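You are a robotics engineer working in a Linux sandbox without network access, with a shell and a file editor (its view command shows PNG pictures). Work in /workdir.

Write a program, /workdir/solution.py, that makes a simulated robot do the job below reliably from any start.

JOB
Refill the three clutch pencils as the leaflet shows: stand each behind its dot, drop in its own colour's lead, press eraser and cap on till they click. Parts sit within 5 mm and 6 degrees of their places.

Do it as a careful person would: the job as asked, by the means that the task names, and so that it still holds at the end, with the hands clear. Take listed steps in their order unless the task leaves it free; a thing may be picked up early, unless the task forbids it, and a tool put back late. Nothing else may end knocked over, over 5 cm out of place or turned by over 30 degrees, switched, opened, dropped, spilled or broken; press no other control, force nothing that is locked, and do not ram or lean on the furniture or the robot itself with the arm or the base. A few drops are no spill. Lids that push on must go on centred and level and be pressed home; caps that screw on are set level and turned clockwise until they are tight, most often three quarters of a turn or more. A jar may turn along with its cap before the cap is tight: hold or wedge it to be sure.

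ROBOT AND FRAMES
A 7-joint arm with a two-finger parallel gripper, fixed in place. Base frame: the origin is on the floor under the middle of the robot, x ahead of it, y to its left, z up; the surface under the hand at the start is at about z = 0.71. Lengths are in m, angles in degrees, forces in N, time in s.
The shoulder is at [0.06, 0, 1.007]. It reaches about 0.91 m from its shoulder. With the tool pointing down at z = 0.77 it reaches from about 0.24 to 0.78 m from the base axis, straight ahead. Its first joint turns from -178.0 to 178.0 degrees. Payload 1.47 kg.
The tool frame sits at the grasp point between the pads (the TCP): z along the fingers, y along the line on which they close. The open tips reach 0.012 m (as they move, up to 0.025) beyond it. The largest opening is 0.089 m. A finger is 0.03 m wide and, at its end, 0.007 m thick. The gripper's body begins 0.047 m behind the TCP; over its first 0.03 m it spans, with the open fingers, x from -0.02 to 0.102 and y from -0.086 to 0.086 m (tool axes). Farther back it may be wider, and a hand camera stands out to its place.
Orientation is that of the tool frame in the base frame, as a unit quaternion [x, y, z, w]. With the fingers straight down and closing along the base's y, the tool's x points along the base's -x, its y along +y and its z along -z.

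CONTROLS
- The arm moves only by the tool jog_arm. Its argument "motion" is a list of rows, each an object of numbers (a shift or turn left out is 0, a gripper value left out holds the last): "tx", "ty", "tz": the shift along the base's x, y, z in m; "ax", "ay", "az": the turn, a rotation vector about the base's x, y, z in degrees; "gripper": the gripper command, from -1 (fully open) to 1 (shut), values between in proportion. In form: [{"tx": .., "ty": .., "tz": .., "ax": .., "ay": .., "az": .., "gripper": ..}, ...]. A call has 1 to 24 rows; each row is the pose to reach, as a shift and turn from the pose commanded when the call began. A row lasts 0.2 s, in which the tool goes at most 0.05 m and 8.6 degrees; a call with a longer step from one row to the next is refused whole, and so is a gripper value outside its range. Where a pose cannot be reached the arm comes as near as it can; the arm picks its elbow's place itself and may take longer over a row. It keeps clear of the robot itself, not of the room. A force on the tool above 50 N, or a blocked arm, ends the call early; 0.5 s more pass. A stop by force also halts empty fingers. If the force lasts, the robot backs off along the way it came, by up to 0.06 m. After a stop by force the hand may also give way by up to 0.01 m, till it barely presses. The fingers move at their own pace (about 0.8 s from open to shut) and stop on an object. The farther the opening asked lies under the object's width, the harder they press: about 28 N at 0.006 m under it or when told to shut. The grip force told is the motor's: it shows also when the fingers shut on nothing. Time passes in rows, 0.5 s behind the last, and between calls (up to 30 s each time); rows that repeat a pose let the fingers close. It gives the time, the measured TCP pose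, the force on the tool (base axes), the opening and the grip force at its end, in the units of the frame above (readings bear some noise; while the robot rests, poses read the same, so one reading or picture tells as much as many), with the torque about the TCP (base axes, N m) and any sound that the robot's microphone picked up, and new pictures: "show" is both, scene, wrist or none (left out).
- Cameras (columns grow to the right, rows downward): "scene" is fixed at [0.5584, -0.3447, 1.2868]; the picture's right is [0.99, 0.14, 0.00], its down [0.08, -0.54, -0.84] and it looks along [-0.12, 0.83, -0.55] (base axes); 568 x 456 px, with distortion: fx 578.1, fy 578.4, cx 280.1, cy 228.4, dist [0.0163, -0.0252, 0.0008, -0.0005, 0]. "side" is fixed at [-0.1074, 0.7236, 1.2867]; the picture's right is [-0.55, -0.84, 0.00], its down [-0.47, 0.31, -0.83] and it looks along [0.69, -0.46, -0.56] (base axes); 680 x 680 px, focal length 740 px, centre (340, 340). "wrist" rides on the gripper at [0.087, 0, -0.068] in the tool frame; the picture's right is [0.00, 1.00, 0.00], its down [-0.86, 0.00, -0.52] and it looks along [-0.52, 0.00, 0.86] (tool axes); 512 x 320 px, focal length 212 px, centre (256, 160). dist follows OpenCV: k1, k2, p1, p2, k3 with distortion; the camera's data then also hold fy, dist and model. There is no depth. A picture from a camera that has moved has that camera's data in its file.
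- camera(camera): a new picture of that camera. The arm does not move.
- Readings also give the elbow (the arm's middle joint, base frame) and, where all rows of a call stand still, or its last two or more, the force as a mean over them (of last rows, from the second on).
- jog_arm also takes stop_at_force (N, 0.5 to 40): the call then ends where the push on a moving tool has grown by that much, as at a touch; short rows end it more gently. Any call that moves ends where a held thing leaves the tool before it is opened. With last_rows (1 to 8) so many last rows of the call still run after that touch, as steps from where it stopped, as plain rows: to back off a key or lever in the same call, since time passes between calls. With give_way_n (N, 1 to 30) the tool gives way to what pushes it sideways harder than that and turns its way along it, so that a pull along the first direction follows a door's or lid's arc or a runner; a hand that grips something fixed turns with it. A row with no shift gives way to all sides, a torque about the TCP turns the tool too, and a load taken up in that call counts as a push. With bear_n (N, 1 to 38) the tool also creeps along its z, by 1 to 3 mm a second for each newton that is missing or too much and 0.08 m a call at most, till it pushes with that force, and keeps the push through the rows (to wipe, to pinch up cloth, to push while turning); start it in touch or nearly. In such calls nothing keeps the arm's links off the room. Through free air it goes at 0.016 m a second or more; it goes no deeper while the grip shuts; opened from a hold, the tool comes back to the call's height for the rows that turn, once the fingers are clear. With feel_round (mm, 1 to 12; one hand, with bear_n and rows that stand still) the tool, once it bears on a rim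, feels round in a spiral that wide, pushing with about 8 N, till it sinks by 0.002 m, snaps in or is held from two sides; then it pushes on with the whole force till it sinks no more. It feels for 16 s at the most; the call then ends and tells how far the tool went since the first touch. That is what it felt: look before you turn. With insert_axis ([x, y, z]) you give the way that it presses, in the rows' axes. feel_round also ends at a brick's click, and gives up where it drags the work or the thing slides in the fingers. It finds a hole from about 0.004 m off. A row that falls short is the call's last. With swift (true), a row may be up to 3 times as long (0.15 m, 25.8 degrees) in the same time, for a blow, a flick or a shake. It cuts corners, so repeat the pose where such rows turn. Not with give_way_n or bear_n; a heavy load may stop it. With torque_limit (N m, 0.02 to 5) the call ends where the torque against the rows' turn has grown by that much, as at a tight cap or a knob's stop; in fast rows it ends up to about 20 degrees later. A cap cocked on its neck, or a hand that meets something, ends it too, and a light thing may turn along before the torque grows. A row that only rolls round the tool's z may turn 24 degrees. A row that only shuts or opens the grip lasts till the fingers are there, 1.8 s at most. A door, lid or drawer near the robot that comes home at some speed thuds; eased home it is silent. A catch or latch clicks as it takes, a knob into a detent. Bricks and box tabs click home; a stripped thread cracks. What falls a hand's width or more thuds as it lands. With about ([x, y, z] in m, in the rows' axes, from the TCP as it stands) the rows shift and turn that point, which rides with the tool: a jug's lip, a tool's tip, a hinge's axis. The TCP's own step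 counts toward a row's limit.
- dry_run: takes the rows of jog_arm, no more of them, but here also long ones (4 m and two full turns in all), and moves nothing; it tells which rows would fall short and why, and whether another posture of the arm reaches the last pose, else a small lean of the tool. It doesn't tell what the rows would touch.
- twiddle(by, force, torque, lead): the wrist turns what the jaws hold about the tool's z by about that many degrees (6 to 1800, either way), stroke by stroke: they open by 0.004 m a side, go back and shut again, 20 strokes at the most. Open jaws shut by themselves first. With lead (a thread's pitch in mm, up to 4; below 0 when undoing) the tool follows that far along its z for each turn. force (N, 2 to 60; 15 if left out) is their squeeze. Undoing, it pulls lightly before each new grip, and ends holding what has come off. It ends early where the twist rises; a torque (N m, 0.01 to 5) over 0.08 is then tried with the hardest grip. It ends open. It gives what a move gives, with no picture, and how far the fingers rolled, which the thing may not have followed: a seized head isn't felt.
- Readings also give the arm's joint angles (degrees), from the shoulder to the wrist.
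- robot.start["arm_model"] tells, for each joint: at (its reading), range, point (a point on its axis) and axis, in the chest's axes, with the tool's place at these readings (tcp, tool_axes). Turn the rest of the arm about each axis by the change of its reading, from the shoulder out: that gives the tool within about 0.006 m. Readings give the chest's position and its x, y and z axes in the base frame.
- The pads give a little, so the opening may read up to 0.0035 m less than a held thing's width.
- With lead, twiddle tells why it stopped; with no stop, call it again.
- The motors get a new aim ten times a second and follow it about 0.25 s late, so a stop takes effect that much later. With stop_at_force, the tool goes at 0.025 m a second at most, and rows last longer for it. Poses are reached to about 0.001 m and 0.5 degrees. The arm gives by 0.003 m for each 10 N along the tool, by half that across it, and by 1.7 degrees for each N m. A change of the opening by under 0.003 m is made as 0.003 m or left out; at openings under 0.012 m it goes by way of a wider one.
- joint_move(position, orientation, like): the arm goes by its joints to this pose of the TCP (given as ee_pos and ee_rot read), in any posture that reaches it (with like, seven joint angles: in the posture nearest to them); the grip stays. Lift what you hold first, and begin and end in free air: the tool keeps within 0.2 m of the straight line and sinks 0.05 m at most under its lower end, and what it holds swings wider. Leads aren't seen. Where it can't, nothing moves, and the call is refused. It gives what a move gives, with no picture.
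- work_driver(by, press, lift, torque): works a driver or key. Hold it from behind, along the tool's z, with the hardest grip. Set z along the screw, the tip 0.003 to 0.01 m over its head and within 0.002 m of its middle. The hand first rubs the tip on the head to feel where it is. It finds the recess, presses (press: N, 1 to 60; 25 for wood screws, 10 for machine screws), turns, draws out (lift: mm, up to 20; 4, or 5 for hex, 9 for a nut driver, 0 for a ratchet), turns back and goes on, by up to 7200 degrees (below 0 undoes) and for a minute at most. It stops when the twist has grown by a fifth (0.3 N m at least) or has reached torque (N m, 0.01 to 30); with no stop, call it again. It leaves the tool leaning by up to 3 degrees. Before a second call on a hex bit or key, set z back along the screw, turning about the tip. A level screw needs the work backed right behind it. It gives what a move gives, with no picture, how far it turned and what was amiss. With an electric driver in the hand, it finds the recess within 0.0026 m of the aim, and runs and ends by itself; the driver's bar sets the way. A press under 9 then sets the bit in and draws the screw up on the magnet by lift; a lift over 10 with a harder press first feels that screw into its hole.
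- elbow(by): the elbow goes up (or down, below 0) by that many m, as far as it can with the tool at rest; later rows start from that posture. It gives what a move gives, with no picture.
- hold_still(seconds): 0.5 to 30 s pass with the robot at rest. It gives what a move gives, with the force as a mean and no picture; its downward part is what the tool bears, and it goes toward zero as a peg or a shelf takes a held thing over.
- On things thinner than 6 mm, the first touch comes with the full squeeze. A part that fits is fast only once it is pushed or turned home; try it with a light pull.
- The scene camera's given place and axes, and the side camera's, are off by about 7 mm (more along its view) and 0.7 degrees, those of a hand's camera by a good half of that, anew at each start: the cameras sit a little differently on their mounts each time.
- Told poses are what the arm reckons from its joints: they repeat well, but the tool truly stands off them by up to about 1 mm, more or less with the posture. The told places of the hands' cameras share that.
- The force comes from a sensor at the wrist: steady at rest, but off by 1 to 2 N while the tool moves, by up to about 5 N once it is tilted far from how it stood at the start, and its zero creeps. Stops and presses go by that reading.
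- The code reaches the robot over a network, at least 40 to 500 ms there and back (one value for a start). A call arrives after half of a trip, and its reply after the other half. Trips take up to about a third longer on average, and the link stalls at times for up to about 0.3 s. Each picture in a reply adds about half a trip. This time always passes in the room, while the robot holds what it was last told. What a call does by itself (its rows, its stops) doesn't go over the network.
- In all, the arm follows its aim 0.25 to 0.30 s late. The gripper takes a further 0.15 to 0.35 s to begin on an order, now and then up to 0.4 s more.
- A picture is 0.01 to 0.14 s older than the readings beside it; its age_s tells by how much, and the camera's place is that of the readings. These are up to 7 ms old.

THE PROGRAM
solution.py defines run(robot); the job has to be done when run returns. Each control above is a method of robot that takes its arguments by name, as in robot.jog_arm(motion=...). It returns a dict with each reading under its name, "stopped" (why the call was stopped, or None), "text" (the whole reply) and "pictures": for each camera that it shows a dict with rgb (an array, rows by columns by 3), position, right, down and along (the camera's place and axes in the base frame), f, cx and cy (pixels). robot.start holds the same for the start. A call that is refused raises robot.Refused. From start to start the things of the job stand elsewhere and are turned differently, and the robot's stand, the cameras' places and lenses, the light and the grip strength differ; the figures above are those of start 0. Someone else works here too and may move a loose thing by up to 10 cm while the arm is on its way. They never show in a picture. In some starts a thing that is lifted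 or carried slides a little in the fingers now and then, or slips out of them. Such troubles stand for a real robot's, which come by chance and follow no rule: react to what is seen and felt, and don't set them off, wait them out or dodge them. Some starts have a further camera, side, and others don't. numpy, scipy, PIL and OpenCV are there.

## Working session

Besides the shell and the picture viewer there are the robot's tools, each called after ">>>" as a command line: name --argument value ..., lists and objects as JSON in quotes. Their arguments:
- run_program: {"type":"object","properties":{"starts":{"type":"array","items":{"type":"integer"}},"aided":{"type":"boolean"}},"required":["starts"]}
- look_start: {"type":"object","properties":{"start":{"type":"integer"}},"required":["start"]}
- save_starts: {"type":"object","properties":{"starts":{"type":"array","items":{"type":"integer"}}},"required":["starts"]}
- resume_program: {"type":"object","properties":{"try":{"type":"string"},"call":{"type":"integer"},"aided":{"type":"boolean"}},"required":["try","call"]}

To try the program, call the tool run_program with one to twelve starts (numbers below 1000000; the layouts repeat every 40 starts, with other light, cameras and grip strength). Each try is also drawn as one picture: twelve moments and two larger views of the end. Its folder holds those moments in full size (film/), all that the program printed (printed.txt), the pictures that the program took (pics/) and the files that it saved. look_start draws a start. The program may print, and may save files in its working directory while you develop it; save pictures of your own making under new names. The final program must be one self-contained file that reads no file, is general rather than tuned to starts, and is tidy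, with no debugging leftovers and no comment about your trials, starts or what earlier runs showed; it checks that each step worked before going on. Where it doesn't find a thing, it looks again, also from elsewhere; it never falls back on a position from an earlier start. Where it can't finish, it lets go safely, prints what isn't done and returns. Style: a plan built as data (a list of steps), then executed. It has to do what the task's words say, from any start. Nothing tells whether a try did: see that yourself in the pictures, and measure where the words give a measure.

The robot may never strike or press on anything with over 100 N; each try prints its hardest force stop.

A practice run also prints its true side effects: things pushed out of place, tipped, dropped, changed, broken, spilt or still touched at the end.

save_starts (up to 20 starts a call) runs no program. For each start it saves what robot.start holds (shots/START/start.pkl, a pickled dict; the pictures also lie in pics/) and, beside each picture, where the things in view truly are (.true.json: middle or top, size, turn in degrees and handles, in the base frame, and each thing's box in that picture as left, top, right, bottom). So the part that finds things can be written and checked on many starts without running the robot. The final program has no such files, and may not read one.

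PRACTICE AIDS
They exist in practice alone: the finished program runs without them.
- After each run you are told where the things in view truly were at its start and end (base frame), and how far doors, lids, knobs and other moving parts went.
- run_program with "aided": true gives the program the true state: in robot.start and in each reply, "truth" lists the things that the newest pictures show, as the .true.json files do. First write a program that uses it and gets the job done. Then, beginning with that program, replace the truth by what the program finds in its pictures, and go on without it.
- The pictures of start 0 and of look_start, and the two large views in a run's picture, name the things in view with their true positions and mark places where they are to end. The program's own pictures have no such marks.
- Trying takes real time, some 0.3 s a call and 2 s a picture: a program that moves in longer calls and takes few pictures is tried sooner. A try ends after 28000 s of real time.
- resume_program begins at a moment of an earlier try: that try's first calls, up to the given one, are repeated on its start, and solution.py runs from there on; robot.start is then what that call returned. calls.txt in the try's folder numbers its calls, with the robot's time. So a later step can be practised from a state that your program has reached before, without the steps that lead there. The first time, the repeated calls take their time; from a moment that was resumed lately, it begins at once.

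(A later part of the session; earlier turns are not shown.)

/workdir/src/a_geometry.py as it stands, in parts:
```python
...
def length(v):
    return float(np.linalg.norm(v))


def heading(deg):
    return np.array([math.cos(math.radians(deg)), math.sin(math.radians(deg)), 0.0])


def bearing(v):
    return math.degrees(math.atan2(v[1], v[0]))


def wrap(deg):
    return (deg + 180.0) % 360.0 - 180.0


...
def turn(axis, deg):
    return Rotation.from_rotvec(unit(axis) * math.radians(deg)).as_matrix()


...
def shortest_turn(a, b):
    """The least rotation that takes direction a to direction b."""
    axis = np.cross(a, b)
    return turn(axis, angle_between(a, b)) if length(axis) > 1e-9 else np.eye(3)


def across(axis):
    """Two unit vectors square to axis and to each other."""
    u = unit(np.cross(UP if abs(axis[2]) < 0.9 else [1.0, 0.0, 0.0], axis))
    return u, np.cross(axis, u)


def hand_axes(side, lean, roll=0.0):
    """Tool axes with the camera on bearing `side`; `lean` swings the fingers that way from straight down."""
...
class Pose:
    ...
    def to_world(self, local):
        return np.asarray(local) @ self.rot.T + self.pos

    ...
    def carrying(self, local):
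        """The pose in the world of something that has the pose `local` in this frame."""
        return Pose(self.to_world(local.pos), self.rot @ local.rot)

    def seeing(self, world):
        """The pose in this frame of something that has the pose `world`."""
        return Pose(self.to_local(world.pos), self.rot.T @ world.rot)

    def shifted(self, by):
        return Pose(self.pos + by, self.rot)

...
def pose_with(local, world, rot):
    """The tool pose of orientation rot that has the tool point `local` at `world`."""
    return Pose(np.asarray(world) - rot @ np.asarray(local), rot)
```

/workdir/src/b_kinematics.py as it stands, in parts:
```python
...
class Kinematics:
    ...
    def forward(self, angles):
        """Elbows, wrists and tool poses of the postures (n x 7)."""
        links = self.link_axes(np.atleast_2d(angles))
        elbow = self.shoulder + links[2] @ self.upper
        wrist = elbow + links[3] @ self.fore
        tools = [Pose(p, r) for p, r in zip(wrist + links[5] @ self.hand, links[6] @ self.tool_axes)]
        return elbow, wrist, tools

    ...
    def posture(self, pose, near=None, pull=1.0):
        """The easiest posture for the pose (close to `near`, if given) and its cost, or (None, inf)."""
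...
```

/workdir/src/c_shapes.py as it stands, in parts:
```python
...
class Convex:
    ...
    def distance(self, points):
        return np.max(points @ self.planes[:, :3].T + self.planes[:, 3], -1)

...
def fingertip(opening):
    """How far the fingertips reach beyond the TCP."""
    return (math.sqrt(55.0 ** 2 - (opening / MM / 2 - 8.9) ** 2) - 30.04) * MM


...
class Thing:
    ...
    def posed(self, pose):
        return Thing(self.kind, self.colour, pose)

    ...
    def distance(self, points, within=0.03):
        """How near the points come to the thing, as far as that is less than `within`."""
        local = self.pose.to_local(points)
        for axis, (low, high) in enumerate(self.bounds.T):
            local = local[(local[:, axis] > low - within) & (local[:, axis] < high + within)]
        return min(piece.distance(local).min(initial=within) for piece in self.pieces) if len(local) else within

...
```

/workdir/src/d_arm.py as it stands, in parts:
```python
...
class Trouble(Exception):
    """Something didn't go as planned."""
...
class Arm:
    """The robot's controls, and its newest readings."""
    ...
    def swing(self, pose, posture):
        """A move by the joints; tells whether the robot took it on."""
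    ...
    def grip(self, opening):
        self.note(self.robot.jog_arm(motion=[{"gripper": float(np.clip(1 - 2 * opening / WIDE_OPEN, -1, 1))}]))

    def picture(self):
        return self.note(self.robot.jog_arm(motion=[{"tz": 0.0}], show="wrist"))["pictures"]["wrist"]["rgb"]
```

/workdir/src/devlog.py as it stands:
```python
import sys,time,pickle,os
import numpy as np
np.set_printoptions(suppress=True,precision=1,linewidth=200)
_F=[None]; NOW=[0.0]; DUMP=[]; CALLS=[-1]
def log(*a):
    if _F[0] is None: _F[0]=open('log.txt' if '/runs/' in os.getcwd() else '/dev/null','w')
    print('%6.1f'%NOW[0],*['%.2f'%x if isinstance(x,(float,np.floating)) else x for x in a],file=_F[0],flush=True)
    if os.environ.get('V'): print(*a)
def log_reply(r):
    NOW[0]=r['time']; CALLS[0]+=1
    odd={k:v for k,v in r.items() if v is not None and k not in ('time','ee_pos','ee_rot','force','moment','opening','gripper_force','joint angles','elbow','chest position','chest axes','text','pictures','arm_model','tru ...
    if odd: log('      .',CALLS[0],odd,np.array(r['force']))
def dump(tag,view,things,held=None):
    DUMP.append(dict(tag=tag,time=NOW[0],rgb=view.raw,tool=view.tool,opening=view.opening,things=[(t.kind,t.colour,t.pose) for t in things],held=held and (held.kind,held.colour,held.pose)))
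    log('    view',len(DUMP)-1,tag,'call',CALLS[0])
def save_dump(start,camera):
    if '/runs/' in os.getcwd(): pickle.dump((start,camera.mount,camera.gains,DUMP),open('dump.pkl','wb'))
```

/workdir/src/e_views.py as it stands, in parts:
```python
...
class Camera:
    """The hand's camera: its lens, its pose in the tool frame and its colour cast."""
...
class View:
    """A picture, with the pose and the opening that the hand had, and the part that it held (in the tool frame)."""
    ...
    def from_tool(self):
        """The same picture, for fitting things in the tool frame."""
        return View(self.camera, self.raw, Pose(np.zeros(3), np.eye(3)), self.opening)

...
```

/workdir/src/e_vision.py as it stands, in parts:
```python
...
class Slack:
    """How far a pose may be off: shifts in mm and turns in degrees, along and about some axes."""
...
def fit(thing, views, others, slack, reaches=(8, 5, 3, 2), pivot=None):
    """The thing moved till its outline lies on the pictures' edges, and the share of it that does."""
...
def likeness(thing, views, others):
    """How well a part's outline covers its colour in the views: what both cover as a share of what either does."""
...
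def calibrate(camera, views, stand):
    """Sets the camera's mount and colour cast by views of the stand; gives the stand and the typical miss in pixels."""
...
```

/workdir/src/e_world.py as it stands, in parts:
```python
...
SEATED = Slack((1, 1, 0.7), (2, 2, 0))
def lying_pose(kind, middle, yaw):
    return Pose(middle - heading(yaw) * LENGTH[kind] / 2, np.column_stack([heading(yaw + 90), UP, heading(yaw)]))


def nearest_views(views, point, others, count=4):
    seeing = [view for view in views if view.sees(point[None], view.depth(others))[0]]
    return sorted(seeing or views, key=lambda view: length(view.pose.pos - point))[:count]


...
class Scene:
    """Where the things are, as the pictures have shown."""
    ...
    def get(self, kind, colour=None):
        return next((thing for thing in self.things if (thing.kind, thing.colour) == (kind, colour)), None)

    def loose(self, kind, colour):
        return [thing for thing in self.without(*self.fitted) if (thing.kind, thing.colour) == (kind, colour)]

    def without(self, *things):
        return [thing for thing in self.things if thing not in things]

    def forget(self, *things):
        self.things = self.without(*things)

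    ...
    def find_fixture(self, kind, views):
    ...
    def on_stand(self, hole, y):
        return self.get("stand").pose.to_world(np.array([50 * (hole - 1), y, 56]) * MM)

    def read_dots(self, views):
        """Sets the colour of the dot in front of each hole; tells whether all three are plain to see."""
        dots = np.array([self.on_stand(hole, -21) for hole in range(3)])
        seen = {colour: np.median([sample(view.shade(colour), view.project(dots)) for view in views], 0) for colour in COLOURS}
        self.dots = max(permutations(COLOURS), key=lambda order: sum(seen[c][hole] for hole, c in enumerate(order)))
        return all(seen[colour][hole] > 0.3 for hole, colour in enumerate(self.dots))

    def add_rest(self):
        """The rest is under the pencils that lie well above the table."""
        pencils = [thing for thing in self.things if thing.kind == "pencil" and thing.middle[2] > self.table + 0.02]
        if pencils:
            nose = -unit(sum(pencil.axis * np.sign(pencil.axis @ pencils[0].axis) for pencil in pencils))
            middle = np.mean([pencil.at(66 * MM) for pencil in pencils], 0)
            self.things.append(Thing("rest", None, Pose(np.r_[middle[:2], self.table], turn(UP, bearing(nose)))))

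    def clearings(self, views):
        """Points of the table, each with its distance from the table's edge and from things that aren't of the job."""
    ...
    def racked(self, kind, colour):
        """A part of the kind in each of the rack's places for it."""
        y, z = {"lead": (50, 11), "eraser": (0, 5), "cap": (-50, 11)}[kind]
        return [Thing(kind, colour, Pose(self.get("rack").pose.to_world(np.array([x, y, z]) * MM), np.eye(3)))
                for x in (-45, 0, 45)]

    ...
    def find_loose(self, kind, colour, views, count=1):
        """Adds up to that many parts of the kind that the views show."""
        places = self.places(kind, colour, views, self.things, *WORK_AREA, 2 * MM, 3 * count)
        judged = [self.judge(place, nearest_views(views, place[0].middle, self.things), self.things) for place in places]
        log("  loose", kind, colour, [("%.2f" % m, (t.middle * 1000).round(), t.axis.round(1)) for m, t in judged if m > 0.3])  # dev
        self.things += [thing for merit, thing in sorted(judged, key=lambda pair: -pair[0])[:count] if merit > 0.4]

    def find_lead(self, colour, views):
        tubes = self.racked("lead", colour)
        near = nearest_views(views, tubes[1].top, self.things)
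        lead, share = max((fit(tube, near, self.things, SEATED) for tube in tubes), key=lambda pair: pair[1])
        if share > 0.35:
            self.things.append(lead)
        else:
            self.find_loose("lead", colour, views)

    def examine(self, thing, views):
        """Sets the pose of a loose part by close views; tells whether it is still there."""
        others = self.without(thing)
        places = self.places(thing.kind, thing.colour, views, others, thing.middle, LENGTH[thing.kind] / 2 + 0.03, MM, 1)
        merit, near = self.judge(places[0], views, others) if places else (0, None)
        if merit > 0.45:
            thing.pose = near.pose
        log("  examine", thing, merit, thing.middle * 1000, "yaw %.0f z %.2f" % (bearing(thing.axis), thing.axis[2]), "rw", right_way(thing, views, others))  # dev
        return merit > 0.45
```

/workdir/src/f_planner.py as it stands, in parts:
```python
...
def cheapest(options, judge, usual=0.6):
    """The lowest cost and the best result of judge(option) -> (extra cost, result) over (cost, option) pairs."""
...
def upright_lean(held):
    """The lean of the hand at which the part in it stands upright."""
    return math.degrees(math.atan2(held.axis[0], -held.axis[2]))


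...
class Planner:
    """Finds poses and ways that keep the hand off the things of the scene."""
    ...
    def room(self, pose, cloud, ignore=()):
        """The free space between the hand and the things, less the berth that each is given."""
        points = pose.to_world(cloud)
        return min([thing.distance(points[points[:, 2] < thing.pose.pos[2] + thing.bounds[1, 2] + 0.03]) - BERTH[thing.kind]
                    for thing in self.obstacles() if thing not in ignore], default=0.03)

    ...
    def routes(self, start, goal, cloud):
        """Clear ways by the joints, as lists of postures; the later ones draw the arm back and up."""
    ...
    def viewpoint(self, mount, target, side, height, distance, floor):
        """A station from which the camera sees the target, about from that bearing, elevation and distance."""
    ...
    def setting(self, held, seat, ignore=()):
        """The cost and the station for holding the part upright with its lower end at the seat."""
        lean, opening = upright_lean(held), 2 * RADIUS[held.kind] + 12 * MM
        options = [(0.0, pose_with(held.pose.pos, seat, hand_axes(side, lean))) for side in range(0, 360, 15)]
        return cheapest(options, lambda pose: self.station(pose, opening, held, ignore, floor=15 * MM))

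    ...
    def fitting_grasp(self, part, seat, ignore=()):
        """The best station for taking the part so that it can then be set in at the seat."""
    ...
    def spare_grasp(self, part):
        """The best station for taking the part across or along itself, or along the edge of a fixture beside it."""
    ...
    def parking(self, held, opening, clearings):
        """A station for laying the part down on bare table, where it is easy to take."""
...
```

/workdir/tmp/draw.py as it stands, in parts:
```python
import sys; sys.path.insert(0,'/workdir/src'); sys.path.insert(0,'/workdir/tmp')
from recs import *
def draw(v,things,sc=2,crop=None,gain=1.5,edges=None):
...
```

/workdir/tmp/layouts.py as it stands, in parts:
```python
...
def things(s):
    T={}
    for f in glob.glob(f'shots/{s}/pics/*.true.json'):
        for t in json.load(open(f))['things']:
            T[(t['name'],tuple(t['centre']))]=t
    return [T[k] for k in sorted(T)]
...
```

```bash
cd /workdir; cat > src/g_worker.py <<'E'
from f_planner import *


# --------------------------------------------------------------------------- moving and looking

class Slipped(Trouble):
    """The part has left the fingers."""


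class Mover:
    """Takes the hand, and the part in it, from station to station."""

    def __init__(self, robot):
        self.arm, self.camera, self.scene = Arm(robot), Camera(robot.start), Scene()
        self.planner = Planner(robot.start, self.scene)
        self.held, self.last_seen = None, {}

    @property
    def load(self):
        """The held part, in the world."""
        return self.held.posed(self.arm.pose.carrying(self.held.pose))

    @property
    def cloud(self):
        return self.planner.cloud(self.arm.opening, self.held)

    def check_hold(self):
        if self.held and self.arm.opening < 2 * MM:
            lost, self.held = self.load, None
            self.last_seen[lost.kind, lost.colour] = lost.middle
            raise Slipped(f"{lost} slipped out of the fingers")

    def move(self, pose, step=0.03, stop_at_force=None):
        stopped = self.arm.move(pose, step, stop_at_force)
        self.check_hold()
        return stopped

    def open(self, opening):
        if self.held or abs(self.arm.opening - opening) > 2 * MM:
            self.held = None
            self.arm.grip(opening)

    def rise(self):
        above = self.planner.above(self.arm.pose, self.cloud)
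        if above.pos[2] > self.arm.pose.pos[2] + 0.04:
            self.move(self.arm.pose.shifted(UP * 0.03), 0.01)
        if above.pos[2] > self.arm.pose.pos[2] + 3 * MM:
            self.move(above)

    def give_up(self, station, why):
        self.planner.shunned.append(station.pose)
        raise Trouble(why)

    def travel(self, station):
        """Goes up, and over to the pose above the station."""
        self.rise()
        for way in self.planner.routes(self.arm.joints, station.posture, self.cloud):
            poses = self.planner.kinematics.forward(np.array(way))[2][:-1] + [station.above]
            arrived = all(self.arm.swing(pose, posture) for pose, posture in zip(poses, way))
            self.check_hold()
            if arrived and length(self.arm.pose.pos - station.above.pos) < 0.01:
                return
        self.give_up(station, "the arm found no way there")

    def lower(self, station, pose, step=0.03):
        """Goes through free air to a pose near the station."""
        if length(pose.pos - self.arm.pose.pos) > MM:
            self.move(pose, step, 8)
        if length(pose.pos - self.arm.pose.pos) > 2.5 * MM:
            log("  short by", (pose.pos - self.arm.pose.pos) * 1000)  # dev
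            self.give_up(station, "the hand met something or fell short")

    def shoot(self):
        rgb = self.arm.picture()
        self.check_hold()
        view = View(self.camera, rgb, self.arm.pose, self.arm.opening, self.held)
        dump(sys._getframe(1).f_code.co_name, view, self.scene.things, self.held)  # dev
        return view

    def shoot_from(self, stations):
        """Pictures from those of the stations that the hand gets to."""
        views = []
        for station in filter(None, stations):
            try:
                self.travel(station)
                self.open(WIDE_OPEN)
                self.lower(station, station.pose)
                views.append(self.shoot())
            except Trouble:
                log("  no view:", sys.exc_info()[1])  # dev
                self.rise()
        return views

    def look(self, target, distance, angles, floor=0.02):
        """Pictures of the target from about those bearings (0 is from beyond it) and elevations."""
        outward = self.planner.outward(target)
        return self.shoot_from(self.planner.viewpoint(self.camera.mount, target, outward + side, height, distance, floor)
                               for side, height in angles)

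    def look_round(self, target, turned=0):
        return self.look(np.r_[target[:2], self.scene.table + 0.03], 0.26,
                         ((110 + turned, 60), (180 + turned, 80), (-110 + turned, 60)), 0.12)

    def sweep(self, bearings, reach=0.45):
        """Pictures from high above the table."""
        foot = self.planner.kinematics.shoulder * [1, 1, 0]
        poses = [pose_with(self.camera.mount.pos, foot + heading(b) * reach + UP * (self.scene.table + 0.45), hand_axes(b, 40))
                 for b in bearings]
        return self.shoot_from(self.planner.station(pose, WIDE_OPEN)[1] for pose in poses)


# --------------------------------------------------------------------------- finding things

class Finder(Mover):
    """Keeps the scene up to date."""

    SWEEPS = ((45, 75, 15), (60, 30, 0, 90), (105, -15, -45))

    def __init__(self, robot):
        super().__init__(robot)
        self.clearings = []

    def find_fixtures(self):
        """Finds the stand, the leaflet and the rack from above; gives the views."""
        views = []
        for bearings in self.SWEEPS:
            views += self.sweep(bearings)
            found = {kind: bool(views) and self.scene.find_fixture(kind, views) for kind in ("stand", "leaflet", "rack")}
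            if all(found.values()):
                break
        if not (found["stand"] and found["rack"]):
            raise Trouble("the stand or the rack isn't to be seen")
        return views

    def survey(self):
        scene = self.scene
        scene.things = []
        sweeps, stand = self.find_fixtures(), scene.get("stand")
        close = self.look(stand.at(0.056), 0.2, ((180, 60), (110, 55), (40, 70), (0, 90), (-40, 70), (-110, 55)), 0.115)
        exact, miss = calibrate(self.camera, sweeps + close, stand)
        log("calibrated", miss, (self.camera.mount.pos - self.camera.told_mount.pos) * 1000, exact.pose.pos * 1000)  # dev
        sweeps, close = ([View(self.camera, v.raw, v.tool, v.opening) for v in views] for views in (sweeps, close))
        stand.pose, scene.table = exact.pose, exact.pose.pos[2]
        if miss > 0.6 or not scene.read_dots(close):
            raise Trouble("the stand's dots aren't clear")
        scene.find_fixture("leaflet", sweeps)
        views = sweeps + self.look_round(scene.get("rack").pose.pos)
        scene.find_fixture("rack", views)
        for colour in COLOURS:
            scene.find_loose("pencil", colour, views)
        scene.add_rest()
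        for kind, colour in list(product(("lead", "cap"), COLOURS)) + [("eraser", None)]:
            scene.find_parts(kind, colour, views)
        self.clearings = scene.clearings(views)

    def search(self, kind, colour, effort):
        """Looks anew for a part: where it was last, then all over the table and from other sides."""
        log("  search", kind, colour, effort)  # dev
        places = [self.last_seen.get((kind, colour), self.scene.get("rack").pose.pos)]
        if effort:
            places += [thing.pose.pos for thing in self.scene.things if thing.kind in ("stand", "rack", "rest")]
        views = self.sweep(self.SWEEPS[min(effort, 2) - 1]) if effort else []
        for place in places:
            views += self.look_round(place, 45 * effort)
        self.scene.find_parts(kind, colour, views)

    def confirm(self, part):
        """Whether a part is there, by close pictures where it is small or out of its holder."""
        if LENGTH[part.kind] > 0.04 and part.middle[2] > self.scene.ground(part.middle) + 0.015:
            return True
        along = bearing(part.axis) - self.planner.outward(part.middle) if part.lying else 0
        sides, height = ((0, 180), 50) if part.kind == "cap" and part.lying else ((90, -90), 70 if part.lying else 50)
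        views = self.look(part.middle, 0.12 + LENGTH[part.kind], [(along + side, height) for side in sides])
        return bool(views) and self.scene.examine(part, views)

    def miss(self, part):
        self.last_seen[part.kind, part.colour] = part.middle
        self.scene.forget(part)

    def locate(self, kind, colour):
        for effort in range(4):
            for part in self.scene.loose(kind, colour):
                if self.confirm(part):
                    return part
                self.miss(part)
            if effort < 3:
                self.search(kind, colour, effort)
        raise Missing(f"no {colour or 'further'} {kind} is to be seen")


class Missing(Trouble):
    """No search has shown the part."""


# --------------------------------------------------------------------------- taking things and laying them down

NUDGED = Slack((2.5, 2.5, 0.3), (1, 1, 5))
STANDING = Slack((0.7, 0.7, 0.5), (2, 2, 0))


def following(pose, old, new):
    """The hand's pose, shifted and turned about the vertical as the part has been."""
    height = (pose.to_world((0, 0, 0.02)) - old.pose.pos) @ old.axis
    spin = turn(UP, bearing(new.axis) - bearing(old.axis)) if old.lying else np.eye(3)
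    return Pose(new.at(height) + spin @ (pose.pos - old.at(height)), spin @ pose.rot)


def between_pads(held, opening):
    """The part as the closing fingers have set it: in the middle, and square to them."""
    lengthwise = LENGTH[held.kind] < 0.04 and opening > (LENGTH[held.kind] + 2 * RADIUS[held.kind]) / 2
    axis = held.axis * ([0, 1, 0] if lengthwise else [1, 0, 1])
    height = LENGTH[held.kind] / 2 if lengthwise else np.clip(((0, 0, 0.02) - held.pose.pos) @ held.axis, 0, LENGTH[held.kind])
    rot = shortest_turn(held.axis, axis) @ held.pose.rot
    return held.posed(pose_with((0, 0, height), held.at(height) * [1, 0, 1], rot))


class Handler(Finder):
    """Picks parts up, by way of a clear spot where they lie awkwardly."""

    def last_look(self, part, station):
        """Hovers over the part; gives the pose for taking it as it lies now."""
        hover = station.pose.shifted(UP * 0.03)
        roomy = self.planner.room(hover, self.planner.cloud(0.04), [part]) > 0
        self.open(max(0.04 * roomy, station.opening))
        self.lower(station, hover)
        views, others = [self.shoot()], self.scene.without(part)
        near, share = fit(part, views, others, NUDGED, (6, 4, 3, 2))
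        merit = 0.3 * share + 0.7 * likeness(near, views, others)
        log("  last look", share, merit, (near.middle - part.middle) * 1000, wrap(bearing(near.axis) - bearing(part.axis)) * part.lying)  # dev
        if merit < 0.3 or length(near.middle - part.middle) > 5 * MM:
            self.miss(part)
            raise Trouble(f"{part} isn't where it was")
        pose, part.pose = following(station.pose, part, near), near.pose
        return pose

    def pick(self, part, station):
        self.travel(station)
        pose = self.last_look(part, station)
        self.open(station.opening)
        self.lower(station, pose.shifted(UP * 0.016))
        self.lower(station, pose.shifted(UP * 0.004), 0.002)
        ground = self.scene.ground(part.middle)
        if pose.to_world(self.cloud)[:, 2].min() < ground + 1.2 * MM:
            self.move(pose.shifted(UP * -0.003), MM, 2.5)
            error = pose.to_world(self.cloud)[:, 2].min() - ground + self.arm.pose.pos[2] - pose.pos[2]
            log("  touch", error * 1000, (self.arm.pose.pos - pose.pos) * 1000)  # dev
            if error > 2 * MM:
                self.give_up(station, f"the fingers came down on something beside {part}")
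            part.pose = part.pose.shifted(UP * error)
        else:
            self.lower(station, pose, MM)
        self.arm.grip(0.0)
        log("  gripped", part, self.arm.opening * 1000, (self.arm.pose.pos - pose.pos) * 1000)  # dev
        if self.arm.opening < 2 * RADIUS[part.kind] - 3.7 * MM:
            self.open(station.opening)
            raise Trouble(f"the fingers missed {part}")
        self.held = between_pads(part.posed(self.arm.pose.seeing(part.pose)), self.arm.opening)
        self.scene.forget(part)
        self.rise()

    def park(self):
        """Lays the held part down on bare table."""
        station = self.planner.parking(self.held, self.arm.opening, self.clearings)
        if not station:
            raise Trouble(f"there is no room to lay {self.held} down")
        log("  park at", station.pose.pos * 1000)  # dev
        self.travel(station)
        self.move(station.pose.shifted(UP * 0.008), 0.005, 5)
        if not self.move(station.pose.shifted(UP * -0.006), MM, 2.5):
            self.give_up(station, "there is no table under the hand")
        part = self.load
        self.open(station.opening)
        middle = np.r_[part.middle[:2], self.scene.table + RADIUS[part.kind]]
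        self.scene.things.insert(0, part.posed(lying_pose(part.kind, middle, bearing(part.axis))))
        self.rise()

    def fetch(self, kind, colour, seat, ignore):
        """Takes a part so that it can be set in at the seat."""
        for _ in range(3):
            part = self.locate(kind, colour)
            fitting = self.planner.fitting_grasp(part, seat, ignore)
            station = fitting or self.planner.spare_grasp(part)
            if not station:
                self.scene.things = self.scene.without(part) + [part]
                raise Trouble(f"the fingers have no room at {part}")
            log("  grasp", part, "fitting" if fitting else "spare", "lean %.0f" % upright_lean(part.posed(station.pose.seeing(part.pose))), station.opening * 1000, station.posture.round())  # dev
            self.pick(part, station)
            if fitting and abs(self.held.axis[1]) < 0.5:
                return
            self.park()
        raise Trouble(f"{part} can't be taken the right way round")


# --------------------------------------------------------------------------- putting the pencils together

@dataclass
class Joint:
    """How a part goes in: from what depth on it has entered, how deep it is taken, and how far off it still enters."""
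    entered: float
    depth: float
    play: float


JOINTS = {"pencil": Joint(15 * MM, 44 * MM, 5 * MM), "lead": Joint(10 * MM, 38 * MM, 2 * MM),
          "eraser": Joint(3.5 * MM, 6 * MM, 1.2 * MM), "cap": Joint(5 * MM, 14 * MM, 1.5 * MM)}
# Where to try for the opening, in steps of the play: toward the camera, which sees depth worst, and across.
TRIES = ((0, 0), (1, 0), (-1, 0), (0, 1), (0, -1), (2, 0), (-2, 0))
PRESSES = (5, 10, 17, 25, 35, 40)


class Worker(Handler):
    """Does the steps of the plan."""

    def __init__(self, robot):
        super().__init__(robot)
        self.pencils = {}

    def mouth(self, kind, hole):
        """The middle of the opening that a part of the kind goes into."""
        return self.scene.on_stand(hole, 4) if kind == "pencil" else self.pencils[hole].top

    def seat(self, kind, hole):
        return self.mouth(kind, hole) - UP * JOINTS[kind].depth

    def stack(self, hole):
        """The parts that are already in or on the pencil's place."""
        return [thing for thing in self.scene.fitted if length((thing.middle - self.scene.on_stand(hole, 4))[:2]) < 0.02]

    def aim(self, station, hole):
        """Sets the poses of the held part and of the pencil under it, by pictures from either side."""
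        kind, aside = self.held.kind, station.pose.rot[:, 1] * 0.022
        for height in (0.012, 0.02, 0.03, 0.045, 0.07):
            hovers = [station.pose.shifted(UP * (JOINTS[kind].depth + height) + way * aside) for way in (1, 0, -1)]
            if all(self.planner.room(hover, self.cloud) > 2 * MM for hover in hovers):
                break
        views = []
        for hover in hovers[::2]:
            self.lower(station, hover)
            views.append(self.shoot())
        prior, pads = self.held, self.held.at(((0, 0, 0.02) - self.held.pose.pos) @ self.held.axis)
        frame = np.column_stack([np.cross((0, 1, 0), prior.axis), (0, 1, 0), prior.axis])
        self.held, share = fit(prior, [view.from_tool() for view in views], [], Slack((0.7, 0.4, 2), (0.4, 2.5, 0), frame), pivot=pads)
        log("  in hand", share, "tip", (self.held.pose.pos - prior.pose.pos) @ frame * 1000, "lean", upright_lean(self.held) - upright_lean(prior), "hover", height * 1000)  # dev
        if kind != "pencil":
            pencil, before = self.pencils[hole], self.pencils[hole].top
            near, share = fit(pencil, views, self.scene.without(*self.stack(hole)), STANDING, pivot=pencil.at(0.022))
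            pencil.pose = near.pose
            log("  pencil", share, "moved", (pencil.top - before) * 1000, "top", (pencil.top - self.scene.on_stand(hole, 4)) * 1000)  # dev
        self.lower(station, hovers[1])

    def depth(self, hole):
        return self.mouth(self.held.kind, hole)[2] - self.load.pose.pos[2]

    def tap(self, station, hole):
        """Feels for the opening with the lower end of the held part; tells whether that has gone in."""
        joint, side = JOINTS[self.held.kind], bearing(np.cross(station.pose.rot[:, 1], -UP))
        rot = hand_axes(side, upright_lean(self.held))
        for toward, aside in TRIES:
            spot = self.mouth(self.held.kind, hole) + joint.play * (toward * heading(side) + aside * heading(side + 90))
            pose = pose_with(self.held.pose.pos, spot, rot)
            self.move(pose.shifted(UP * (3 * MM + joint.play)), 0.004, 4)
            self.move(pose.shifted(UP * -(joint.entered + 2 * MM)), MM, 2.5)
            log("  tap", toward, aside, "depth", self.depth(hole) * 1000, "off", (self.load.pose.pos - spot)[:2] * 1000)  # dev
            if self.depth(hole) > joint.entered:
                return True
            self.move(self.arm.pose.shifted(UP * (self.depth(hole) + 3 * MM + joint.play)), 0.004)
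        return False

    def enter(self, hole):
        """Brings the lower end of the held part into its opening; gives the station."""
        kind = self.held.kind
        for _ in range(3):
            station = self.planner.setting(self.held, self.seat(kind, hole), self.stack(hole))[1]
            if not station:
                break
            log("  setting", station.posture.round(), "side %.0f" % bearing(station.pose.rot[:, 0]))  # dev
            self.travel(station)
            self.aim(station, hole)
            if self.tap(station, hole):
                return station
            self.planner.shunned.append(station.pose)
        raise Trouble(f"{self.held} doesn't go in")

    def press(self, clicks):
        """Pushes down ever harder till there has been a further click; tells whether there has."""
        for force in PRESSES:
            if self.arm.clicks > clicks:
                break
            self.move(self.arm.pose.shifted(UP * -(0.008 + force * 0.4 * MM)), MM, force)
            log("  press", force, self.arm.pose.pos * 1000)  # dev
        return self.arm.clicks > clicks

    def push_from_above(self, top):
        """Puts the shut fingertips just over the point."""
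        poses = [(0.0, pose_with((0, 0, fingertip(0)), top + UP * 0.004, hand_axes(side, 0))) for side in range(0, 360, 15)]
        stack = [thing for thing in self.scene.things if thing.distance(top[None]) < 0.015]
        station = cheapest(poses, lambda pose: self.planner.station(pose, 0.0, None, stack))[1]
        if not station:
            raise Trouble("the fingers have no room to press")
        self.travel(station)
        self.open(0.0)
        self.move(station.pose, 0.003, 3)

    def seen_in_place(self, part):
        """The part as pictures show it about where it should stand, or None."""
        views, others = self.look(part.top, 0.17, ((130, 40), (-130, 40))), self.scene.without(part)
        if views:
            near, share = fit(part, views, others, STANDING if part.kind == "pencil" else NUDGED, pivot=part.at(0.022))
            log("  in place?", part, share, likeness(near, views, others), (near.top - part.top) * 1000)  # dev
            if 0.3 * share + 0.7 * likeness(near, views, others) > 0.4:
                return near
        return None

    def add(self, part):
        self.scene.things.append(part)
        self.scene.fitted.append(part)

    def stand_pencil(self, kind, hole):
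        colour = self.scene.dots[hole]
        self.fetch(kind, colour, self.seat(kind, hole), [])
        station = self.enter(hole)
        self.move(self.arm.pose.shifted(UP * (self.depth(hole) - JOINTS[kind].depth + 0.004)), 0.003, 5)
        self.move(self.arm.pose.shifted(UP * -0.008), MM, 3)
        log("  released at depth", self.depth(hole) * 1000)  # dev
        self.open(station.opening)
        pencil = self.seen_in_place(Thing(kind, colour, Pose(self.seat(kind, hole), np.eye(3))))
        if not pencil:
            raise Trouble(f"the {colour} pencil doesn't stand in its hole")
        self.pencils[hole] = pencil
        self.add(pencil)

    def drop_lead(self, kind, hole):
        self.fetch(kind, self.scene.dots[hole], self.seat(kind, hole), self.stack(hole))
        station = self.enter(hole)
        self.move(self.arm.pose.shifted(UP * (self.depth(hole) - JOINTS[kind].depth)), 0.002, 3)
        log("  released at depth", self.depth(hole) * 1000)  # dev
        lead = self.load
        self.open(station.opening)
        self.move(self.arm.pose.shifted(UP * 0.02), 0.01)
        left = likeness(lead, [self.shoot()], self.scene.things)
        log("  lead left", left)  # dev
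        if left > 0.5:
            raise Trouble(f"{lead} sticks out of its pencil")

    def press_on(self, kind, hole):
        colour = self.scene.dots[hole] if kind == "cap" else None
        self.fetch(kind, colour, self.seat(kind, hole), self.stack(hole))
        clicks = self.arm.clicks
        station = self.enter(hole)
        self.press(clicks)
        self.open(station.opening)
        part = Thing(kind, colour, Pose(self.seat(kind, hole), np.eye(3)))
        if self.arm.clicks == clicks:
            self.push_from_above(part.top)
            if not self.press(clicks):
                raise Trouble(f"{part} doesn't click")
        self.add(part)

    def tidy_up(self):
        """Lays down what the hand holds, and takes the hand clear."""
        for _ in range(3):
            try:
                if self.held:
                    self.park()
                return self.rise()
            except Trouble:
                log("  tidy:", sys.exc_info()[1])  # dev
                continue
E
cat > src/h_plan.py <<'E'
from g_worker import *


# --------------------------------------------------------------------------- the plan

@dataclass
class Step:
    text: str
    action: object
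    kind: str = None
    hole: int = None


# The middle hole comes first, while the hand has room on both sides of it.
HOLES = {1: "middle", 0: "left", 2: "right"}
STAGES = (("stand the {} pencil behind its dot", Worker.stand_pencil, "pencil"),
          ("drop the lead into the {} pencil", Worker.drop_lead, "lead"),
          ("press an eraser into the {} pencil", Worker.press_on, "eraser"),
          ("press the cap onto the {} pencil", Worker.press_on, "cap"))
PLAN = [Step("find the things", Worker.survey)] + [
    Step(text.format(name), action, kind, hole) for text, action, kind in STAGES for hole, name in HOLES.items()]
ATTEMPTS = 6


def attempt(worker, step):
    """Does a step, again if need be; tells whether it worked."""
    worker.planner.shunned = []
    for _ in range(ATTEMPTS):
        log("STEP", step.text, "cpu %.0f" % time.process_time())  # dev
        try:
            step.action(worker, *((step.kind, step.hole) if step.kind else ()))
            return True
        except Trouble as trouble:
            print(f"{step.text}: {trouble}")
            log("TROUBLE", trouble)  # dev
            worker.tidy_up()
            if isinstance(trouble, Missing):
                break
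    return False


def run(robot):
    worker, undone = Worker(robot), []
    try:  # dev
        execute(worker, undone)  # dev
    finally:  # dev
        log("END cpu %.0f" % time.process_time()); save_dump(robot.start, worker.camera)  # dev
def execute(worker, undone):  # dev
    for step in PLAN:
        if any(failed.hole in (None, step.hole) for failed in undone) or not attempt(worker, step):
            undone.append(step)
    worker.tidy_up()
    print("Not done: " + "; ".join(step.text for step in undone) if undone else "All three pencils are refilled.")
E
python3 - <<'E'
p='/workdir/src/e_world.py'; s=open(p).read()
a=s.index("    def find_lead("); b=s.index("    def examine(")
s=s[:a]+'''    def find_parts(self, kind, colour, views):
        """Adds the loose parts of the kind and colour that the views show; of erasers, the doubtful ones too."""
        if kind == "lead":
            tubes = self.racked(kind, colour)
            near = nearest_views(views, tubes[1].top, self.things)
            lead, share = max((fit(tube, near, self.things, SEATED) for tube in tubes), key=lambda pair: pair[1])
            if share > 0.35:
                return self.things.append(lead)
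        return self.find_loose(kind, colour, views, 4 if kind == "eraser" else 1)

'''+s[b:]
open(p,'w').write(s)
E
cat > build.py <<'E'
import re,sys,glob
dev='dev' in sys.argv
out=[open('/workdir/src/0_doc.txt').read()]
if dev: out.append("import sys; sys.path.insert(0,'/workdir/src')\n")
for f in sorted(glob.glob('/workdir/src/[a-z]_*.py'),key=lambda f:(f.split('/')[-1][0],['e_views.py','e_vision.py','e_world.py'].index(f.split('/')[-1]) if '/e_' in f else 0)):
    for l in open(f):
        if re.match(r'from [a-z]_\w+ import \*',l) or (not dev and l.rstrip().endswith('# dev')): continue
        out.append(l)
s=re.sub(r'\n{4,}','\n\n\n',''.join(out))
compile(s,'solution.py','exec')
open('/workdir/solution.py','w').write(s); print(len(s.splitlines()),'lines')
E
cat > src/0_doc.txt <<'E'
"""Refills three clutch pencils: stands each behind its dot, drops in its lead, and presses eraser and cap on.

The hand's camera is calibrated on the pencil stand. Every thing is found by fitting its shape to pictures, and is
looked at again just before it is taken or used. The job itself is the list PLAN at the end of this file.
"""
E
python3 build.py dev; python3 -c "import solution"
```

```text
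1735 lines
```

>>> run_program --starts '[80,81,83]'

```text
start 80: the program crashed; ended at 1173 s after 545 calls; force stops 0; side effects: none; picture: runs/019_start80/film.png
truly, at the start (base frame, m): pencil stand middle [0.458, 0.353, 0.738], turned -62.0 degrees; clutch pencil middle [0.324, 0.514, 0.738], turned 129.0 degrees; colour lead middle [0.72, 0.212, 0.769], turned -42.0 degrees; clutch pencil middle [0.362, 0.544, 0.738], turned 129.0 degrees; colour lead middle [0.653, 0.272, 0.769], turned -42.0 degrees; clutch pencil middle [0.287, 0.484, 0.738], turned 129.0 degrees; colour lead middle [0.686, 0.242, 0.769], turned -42.0 degrees; eraser plug middle [0.653, 0.311, 0.714], turned 43.0 degrees; push cap middle [0.653, 0.137, 0.735], turned -42.0 degrees; eraser plug middle [0.653, 0.204, 0.723], turned -42.0 degrees; push cap middle [0.619, 0.15, 0.728], turned -143.0 degrees; eraser plug middle [0.611, 0.352, 0.714], turned -18.0 degrees; push cap middle [0.571, 0.203, 0.728], turned -147.0 degrees; refill rack middle [0.653, 0.204, 0.735], turned -42.0 degrees
truly, at the end (base frame, m): pencil stand middle [0.458, 0.353, 0.738], turned -62.0 degrees; clutch pencil middle [0.438, 0.401, 0.785], turned 120.0 degrees; colour lead middle [0.438, 0.4, 0.781], turned -123.0 degrees; clutch pencil middle [0.462, 0.357, 0.785], turned 118.0 degrees; colour lead middle [0.463, 0.357, 0.781], turned -32.0 degrees; clutch pencil middle [0.487, 0.311, 0.785], turned -75.0 degrees; colour lead middle [0.487, 0.312, 0.781], turned -61.0 degrees; eraser plug middle [0.462, 0.356, 0.85], turned 131.0 degrees; push cap middle [0.439, 0.4, 0.848], turned 120.0 degrees; eraser plug middle [0.439, 0.4, 0.85], turned -115.0 degrees; push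 cap middle [0.462, 0.356, 0.848], turned -60.0 degrees; eraser plug middle [0.487, 0.312, 0.85], turned 173.0 degrees; push cap middle [0.487, 0.312, 0.848], turned -59.0 degrees; refill rack middle [0.653, 0.205, 0.735], turned -42.0 degrees; pencil leaflet middle [0.621, 0.573, 0.843], turned -54.0 degrees; pencil rest middle [0.322, 0.516, 0.723], turned -51.0 degrees
truly, parts that move: top grey drawer slides from 0 (shut) to 400 (open) mm: 0 at the start, 0 to 0 on the way, 0 at the end; remote volume up button slides from 0 (shut) to 2 (open) mm: -0 at the start, -0 to -0 on the way, -0 at the end; remote channel button slides from 0 (shut) to 2 (open) mm: -0 at the start, -0 to -0 on the way, -0 at the end; remote volume down button slides from 0 (shut) to 2 (open) mm: -0 at the start, -0 to -0 on the way, -0 at the end
press the cap onto the left pencil: the pink cap slipped out of the fingers
All three pencils are refilled.
Traceback (most recent call last):
  File "solution.py", line 1729, in run
    log("END cpu %.0f" % time.process_time()); save_dump(robot.start, worker.camera)  # dev
                                               ~~~~~~~~~^^^^^^^^^^^^^^^^^^^^^^^^^^^^
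  File "/workdir/src/devlog.py", line 17, in save_dump
    if '/runs/' in os.getcwd(): pickle.dump((start,camera.mount,camera.gains,DUMP),open('dump.pkl','wb'))
                                ~~~~~~~~~~~^^^^^^^^^^^^^^^^^^^^^^^^^^^^^^^^^^^^^^^^^^^^^^^^^^^^^^^^^^^^^^
_pickle.PicklingError: Can't pickle <class '<run_path>.Pose'>: import of module '<run_path>' failed

start 81: the program crashed; ended at 1847 s after 953 calls; force stops 1, the hardest at 52 N; side effects: none; picture: runs/019_start81/film.png
truly, at the start (base frame, m): pencil stand middle [0.372, 0.359, 0.738], turned -24.0 degrees; clutch pencil middle [0.147, 0.472, 0.738], turned 144.0 degrees; colour lead middle [0.583, 0.195, 0.769], turned -45.0 degrees; clutch pencil middle [0.175, 0.511, 0.738], turned 144.0 degrees; colour lead middle [0.52, 0.258, 0.769], turned -45.0 degrees; clutch pencil middle [0.118, 0.434, 0.738], turned 144.0 degrees; colour lead middle [0.551, 0.226, 0.769], turned -45.0 degrees; eraser plug middle [0.484, 0.223, 0.723], turned -45.0 degrees; push cap middle [0.513, 0.124, 0.735], turned -45.0 degrees; eraser plug middle [0.491, 0.28, 0.714], turned 120.0 degrees; push cap middle [0.494, 0.158, 0.728], turned 20.0 degrees; eraser plug middle [0.616, 0.177, 0.714], turned -32.0 degrees; push cap middle [0.449, 0.188, 0.735], turned -45.0 degrees; pencil rest middle [0.144, 0.474, 0.723], turned -36.0 degrees; eraser middle [0.191, 0.658, 0.716], turned -30.0 degrees
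truly, at the end (base frame, m): pencil stand middle [0.373, 0.359, 0.738], turned -24.0 degrees; clutch pencil middle [0.33, 0.385, 0.785], turned 97.0 degrees; colour lead middle [0.33, 0.385, 0.782], turned -105.0 degrees; clutch pencil middle [0.375, 0.365, 0.785], turned 112.0 degrees; colour lead middle [0.375, 0.364, 0.782], turned -21.0 degrees; clutch pencil middle [0.422, 0.343, 0.785], turned -69.0 degrees; colour lead middle [0.421, 0.344, 0.781], turned -47.0 degrees; eraser plug middle [0.375, 0.364, 0.85], turned -173.0 degrees; push cap middle [0.329, 0.384, 0.849], turned 180.0 degrees; eraser plug middle [0.421, 0.344, 0.85], turned -85.0 degrees; push cap middle [0.374, 0.379, 0.78], turned 25.0 degrees; eraser plug middle [0.329, 0.384, 0.85], turned 121.0 degrees; push cap middle [0.421, 0.344, 0.848], turned -180.0 degrees; pencil leaflet middle [0.551, 0.489, 0.843], turned -56.0 degrees; refill rack middle [0.515, 0.191, 0.735], turned -45.0 degrees; pencil rest middle [0.144, 0.474, 0.723], turned -36.0 degrees
truly, parts that move: top grey drawer slides from 0 (shut) to 400 (open) mm: 0 at the start, 0 to 0 on the way, 0 at the end; remote volume down button slides from 0 (shut) to 2 (open) mm: -0 at the start, -0 to -0 on the way, -0 at the end
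press an eraser into the right pencil: the arm found no way there
press the cap onto the middle pencil: the blue cap slipped out of the fingers
press the cap onto the middle pencil: the blue cap doesn't go in
press the cap onto the middle pencil: the blue cap doesn't go in
press the cap onto the middle pencil: the blue cap slipped out of the fingers
press the cap onto the middle pencil: the arm found no way there
press the cap onto the middle pencil: the blue cap doesn't click
press the cap onto the left pencil: the pink cap slipped out of the fingers
Not done: press the cap onto the middle pencil
Traceback (most recent call last):
  File "solution.py", line 1729, in run
    log("END cpu %.0f" % time.process_time()); save_dump(robot.start, worker.camera)  # dev
                                               ~~~~~~~~~^^^^^^^^^^^^^^^^^^^^^^^^^^^^
  File "/workdir/src/devlog.py", line 17, in save_dump
    if '/runs/' in os.getcwd(): pickle.dump((start,camera.mount,camera.gains,DUMP),open('dump.pkl','wb'))
                                ~~~~~~~~~~~^^^^^^^^^^^^^^^^^^^^^^^^^^^^^^^^^^^^^^^^^^^^^^^^^^^^^^^^^^^^^^
_pickle.PicklingError: Can't pickle <class '<run_path>.Pose'>: import of module '<run_path>' failed

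start 83: the program crashed; ended at 1506 s after 609 calls; force stops 0; side effects: none; picture: runs/019_start83/film.png
truly, at the start (base frame, m): pencil stand middle [0.504, 0.227, 0.738], turned 4.0 degrees; clutch pencil middle [0.359, 0.37, 0.738], turned 120.0 degrees; colour lead middle [0.721, 0.09, 0.769], turned -40.0 degrees; clutch pencil middle [0.4, 0.394, 0.738], turned 120.0 degrees; colour lead middle [0.653, 0.148, 0.769], turned -40.0 degrees; clutch pencil middle [0.317, 0.346, 0.738], turned 120.0 degrees; colour lead middle [0.687, 0.119, 0.769], turned -40.0 degrees; eraser plug middle [0.62, 0.11, 0.723], turned -40.0 degrees; push cap middle [0.656, 0.014, 0.735], turned -40.0 degrees; eraser plug middle [0.655, 0.081, 0.723], turned -40.0 degrees; push cap middle [0.622, 0.043, 0.735], turned -40.0 degrees; eraser plug middle [0.653, 0.242, 0.714], turned 22.0 degrees; push cap middle [0.598, 0.077, 0.728], turned 18.0 degrees; pencil rest middle [0.357, 0.373, 0.723], turned -60.0 degrees; eraser middle [0.332, 0.587, 0.716], turned -30.0 degrees; remote volume up button middle [0.225, 0.728, 0.729], slid to -0.0 (shut 0.0, open 0.002)
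truly, at the end (base frame, m): pencil stand middle [0.504, 0.227, 0.738], turned 4.0 degrees; clutch pencil middle [0.454, 0.232, 0.785], turned 94.0 degrees; colour lead middle [0.453, 0.231, 0.781], turned -12.0 degrees; clutch pencil middle [0.505, 0.234, 0.785], turned 77.0 degrees; colour lead middle [0.504, 0.233, 0.781], turned -50.0 degrees; clutch pencil middle [0.554, 0.236, 0.785], turned 90.0 degrees; colour lead middle [0.554, 0.235, 0.782], turned -52.0 degrees; eraser plug middle [0.505, 0.233, 0.85], turned -173.0 degrees; push cap middle [0.454, 0.231, 0.848], turned -174.0 degrees; eraser plug middle [0.454, 0.231, 0.85], turned 23.0 degrees; push cap middle [0.505, 0.233, 0.848], turned -123.0 degrees; eraser plug middle [0.554, 0.232, 0.85], turned 107.0 degrees; push cap middle [0.554, 0.232, 0.849], turned 90.0 degrees; pencil leaflet middle [0.638, 0.472, 0.843], turned -50.0 degrees; refill rack middle [0.654, 0.081, 0.735], turned -40.0 degrees; pencil rest middle [0.357, 0.373, 0.723], turned -60.0 degrees
truly, parts that move: remote volume up button slides from 0 (shut) to 2 (open) mm: -0 at the start, -0 to -0 on the way, -0 at the end; top grey drawer slides from 0 (shut) to 400 (open) mm: 0 at the start, 0 to 0 on the way, 0 at the end; remote channel button slides from 0 (shut) to 2 (open) mm: -0 at the start, -0 to -0 on the way, -0 at the end; remote power button slides from 0 (shut) to 2 (open) mm: -0 at the start, -0 to -0 on the way, -0 at the end
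press an eraser into the right pencil: the eraser isn't where it was
press an eraser into the right pencil: the arm found no way there
press the cap onto the right pencil: the fingers came down on something beside the green cap
All three pencils are refilled.
Traceback (most recent call last):
  File "solution.py", line 1729, in run
    log("END cpu %.0f" % time.process_time()); save_dump(robot.start, worker.camera)  # dev
                                               ~~~~~~~~~^^^^^^^^^^^^^^^^^^^^^^^^^^^^
  File "/workdir/src/devlog.py", line 17, in save_dump
    if '/runs/' in os.getcwd(): pickle.dump((start,camera.mount,camera.gains,DUMP),open('dump.pkl','wb'))
                                ~~~~~~~~~~~^^^^^^^^^^^^^^^^^^^^^^^^^^^^^^^^^^^^^^^^^^^^^^^^^^^^^^^^^^^^^^
_pickle.PicklingError: Can't pickle <class '<run_path>.Pose'>: import of module '<run_path>' failed
```

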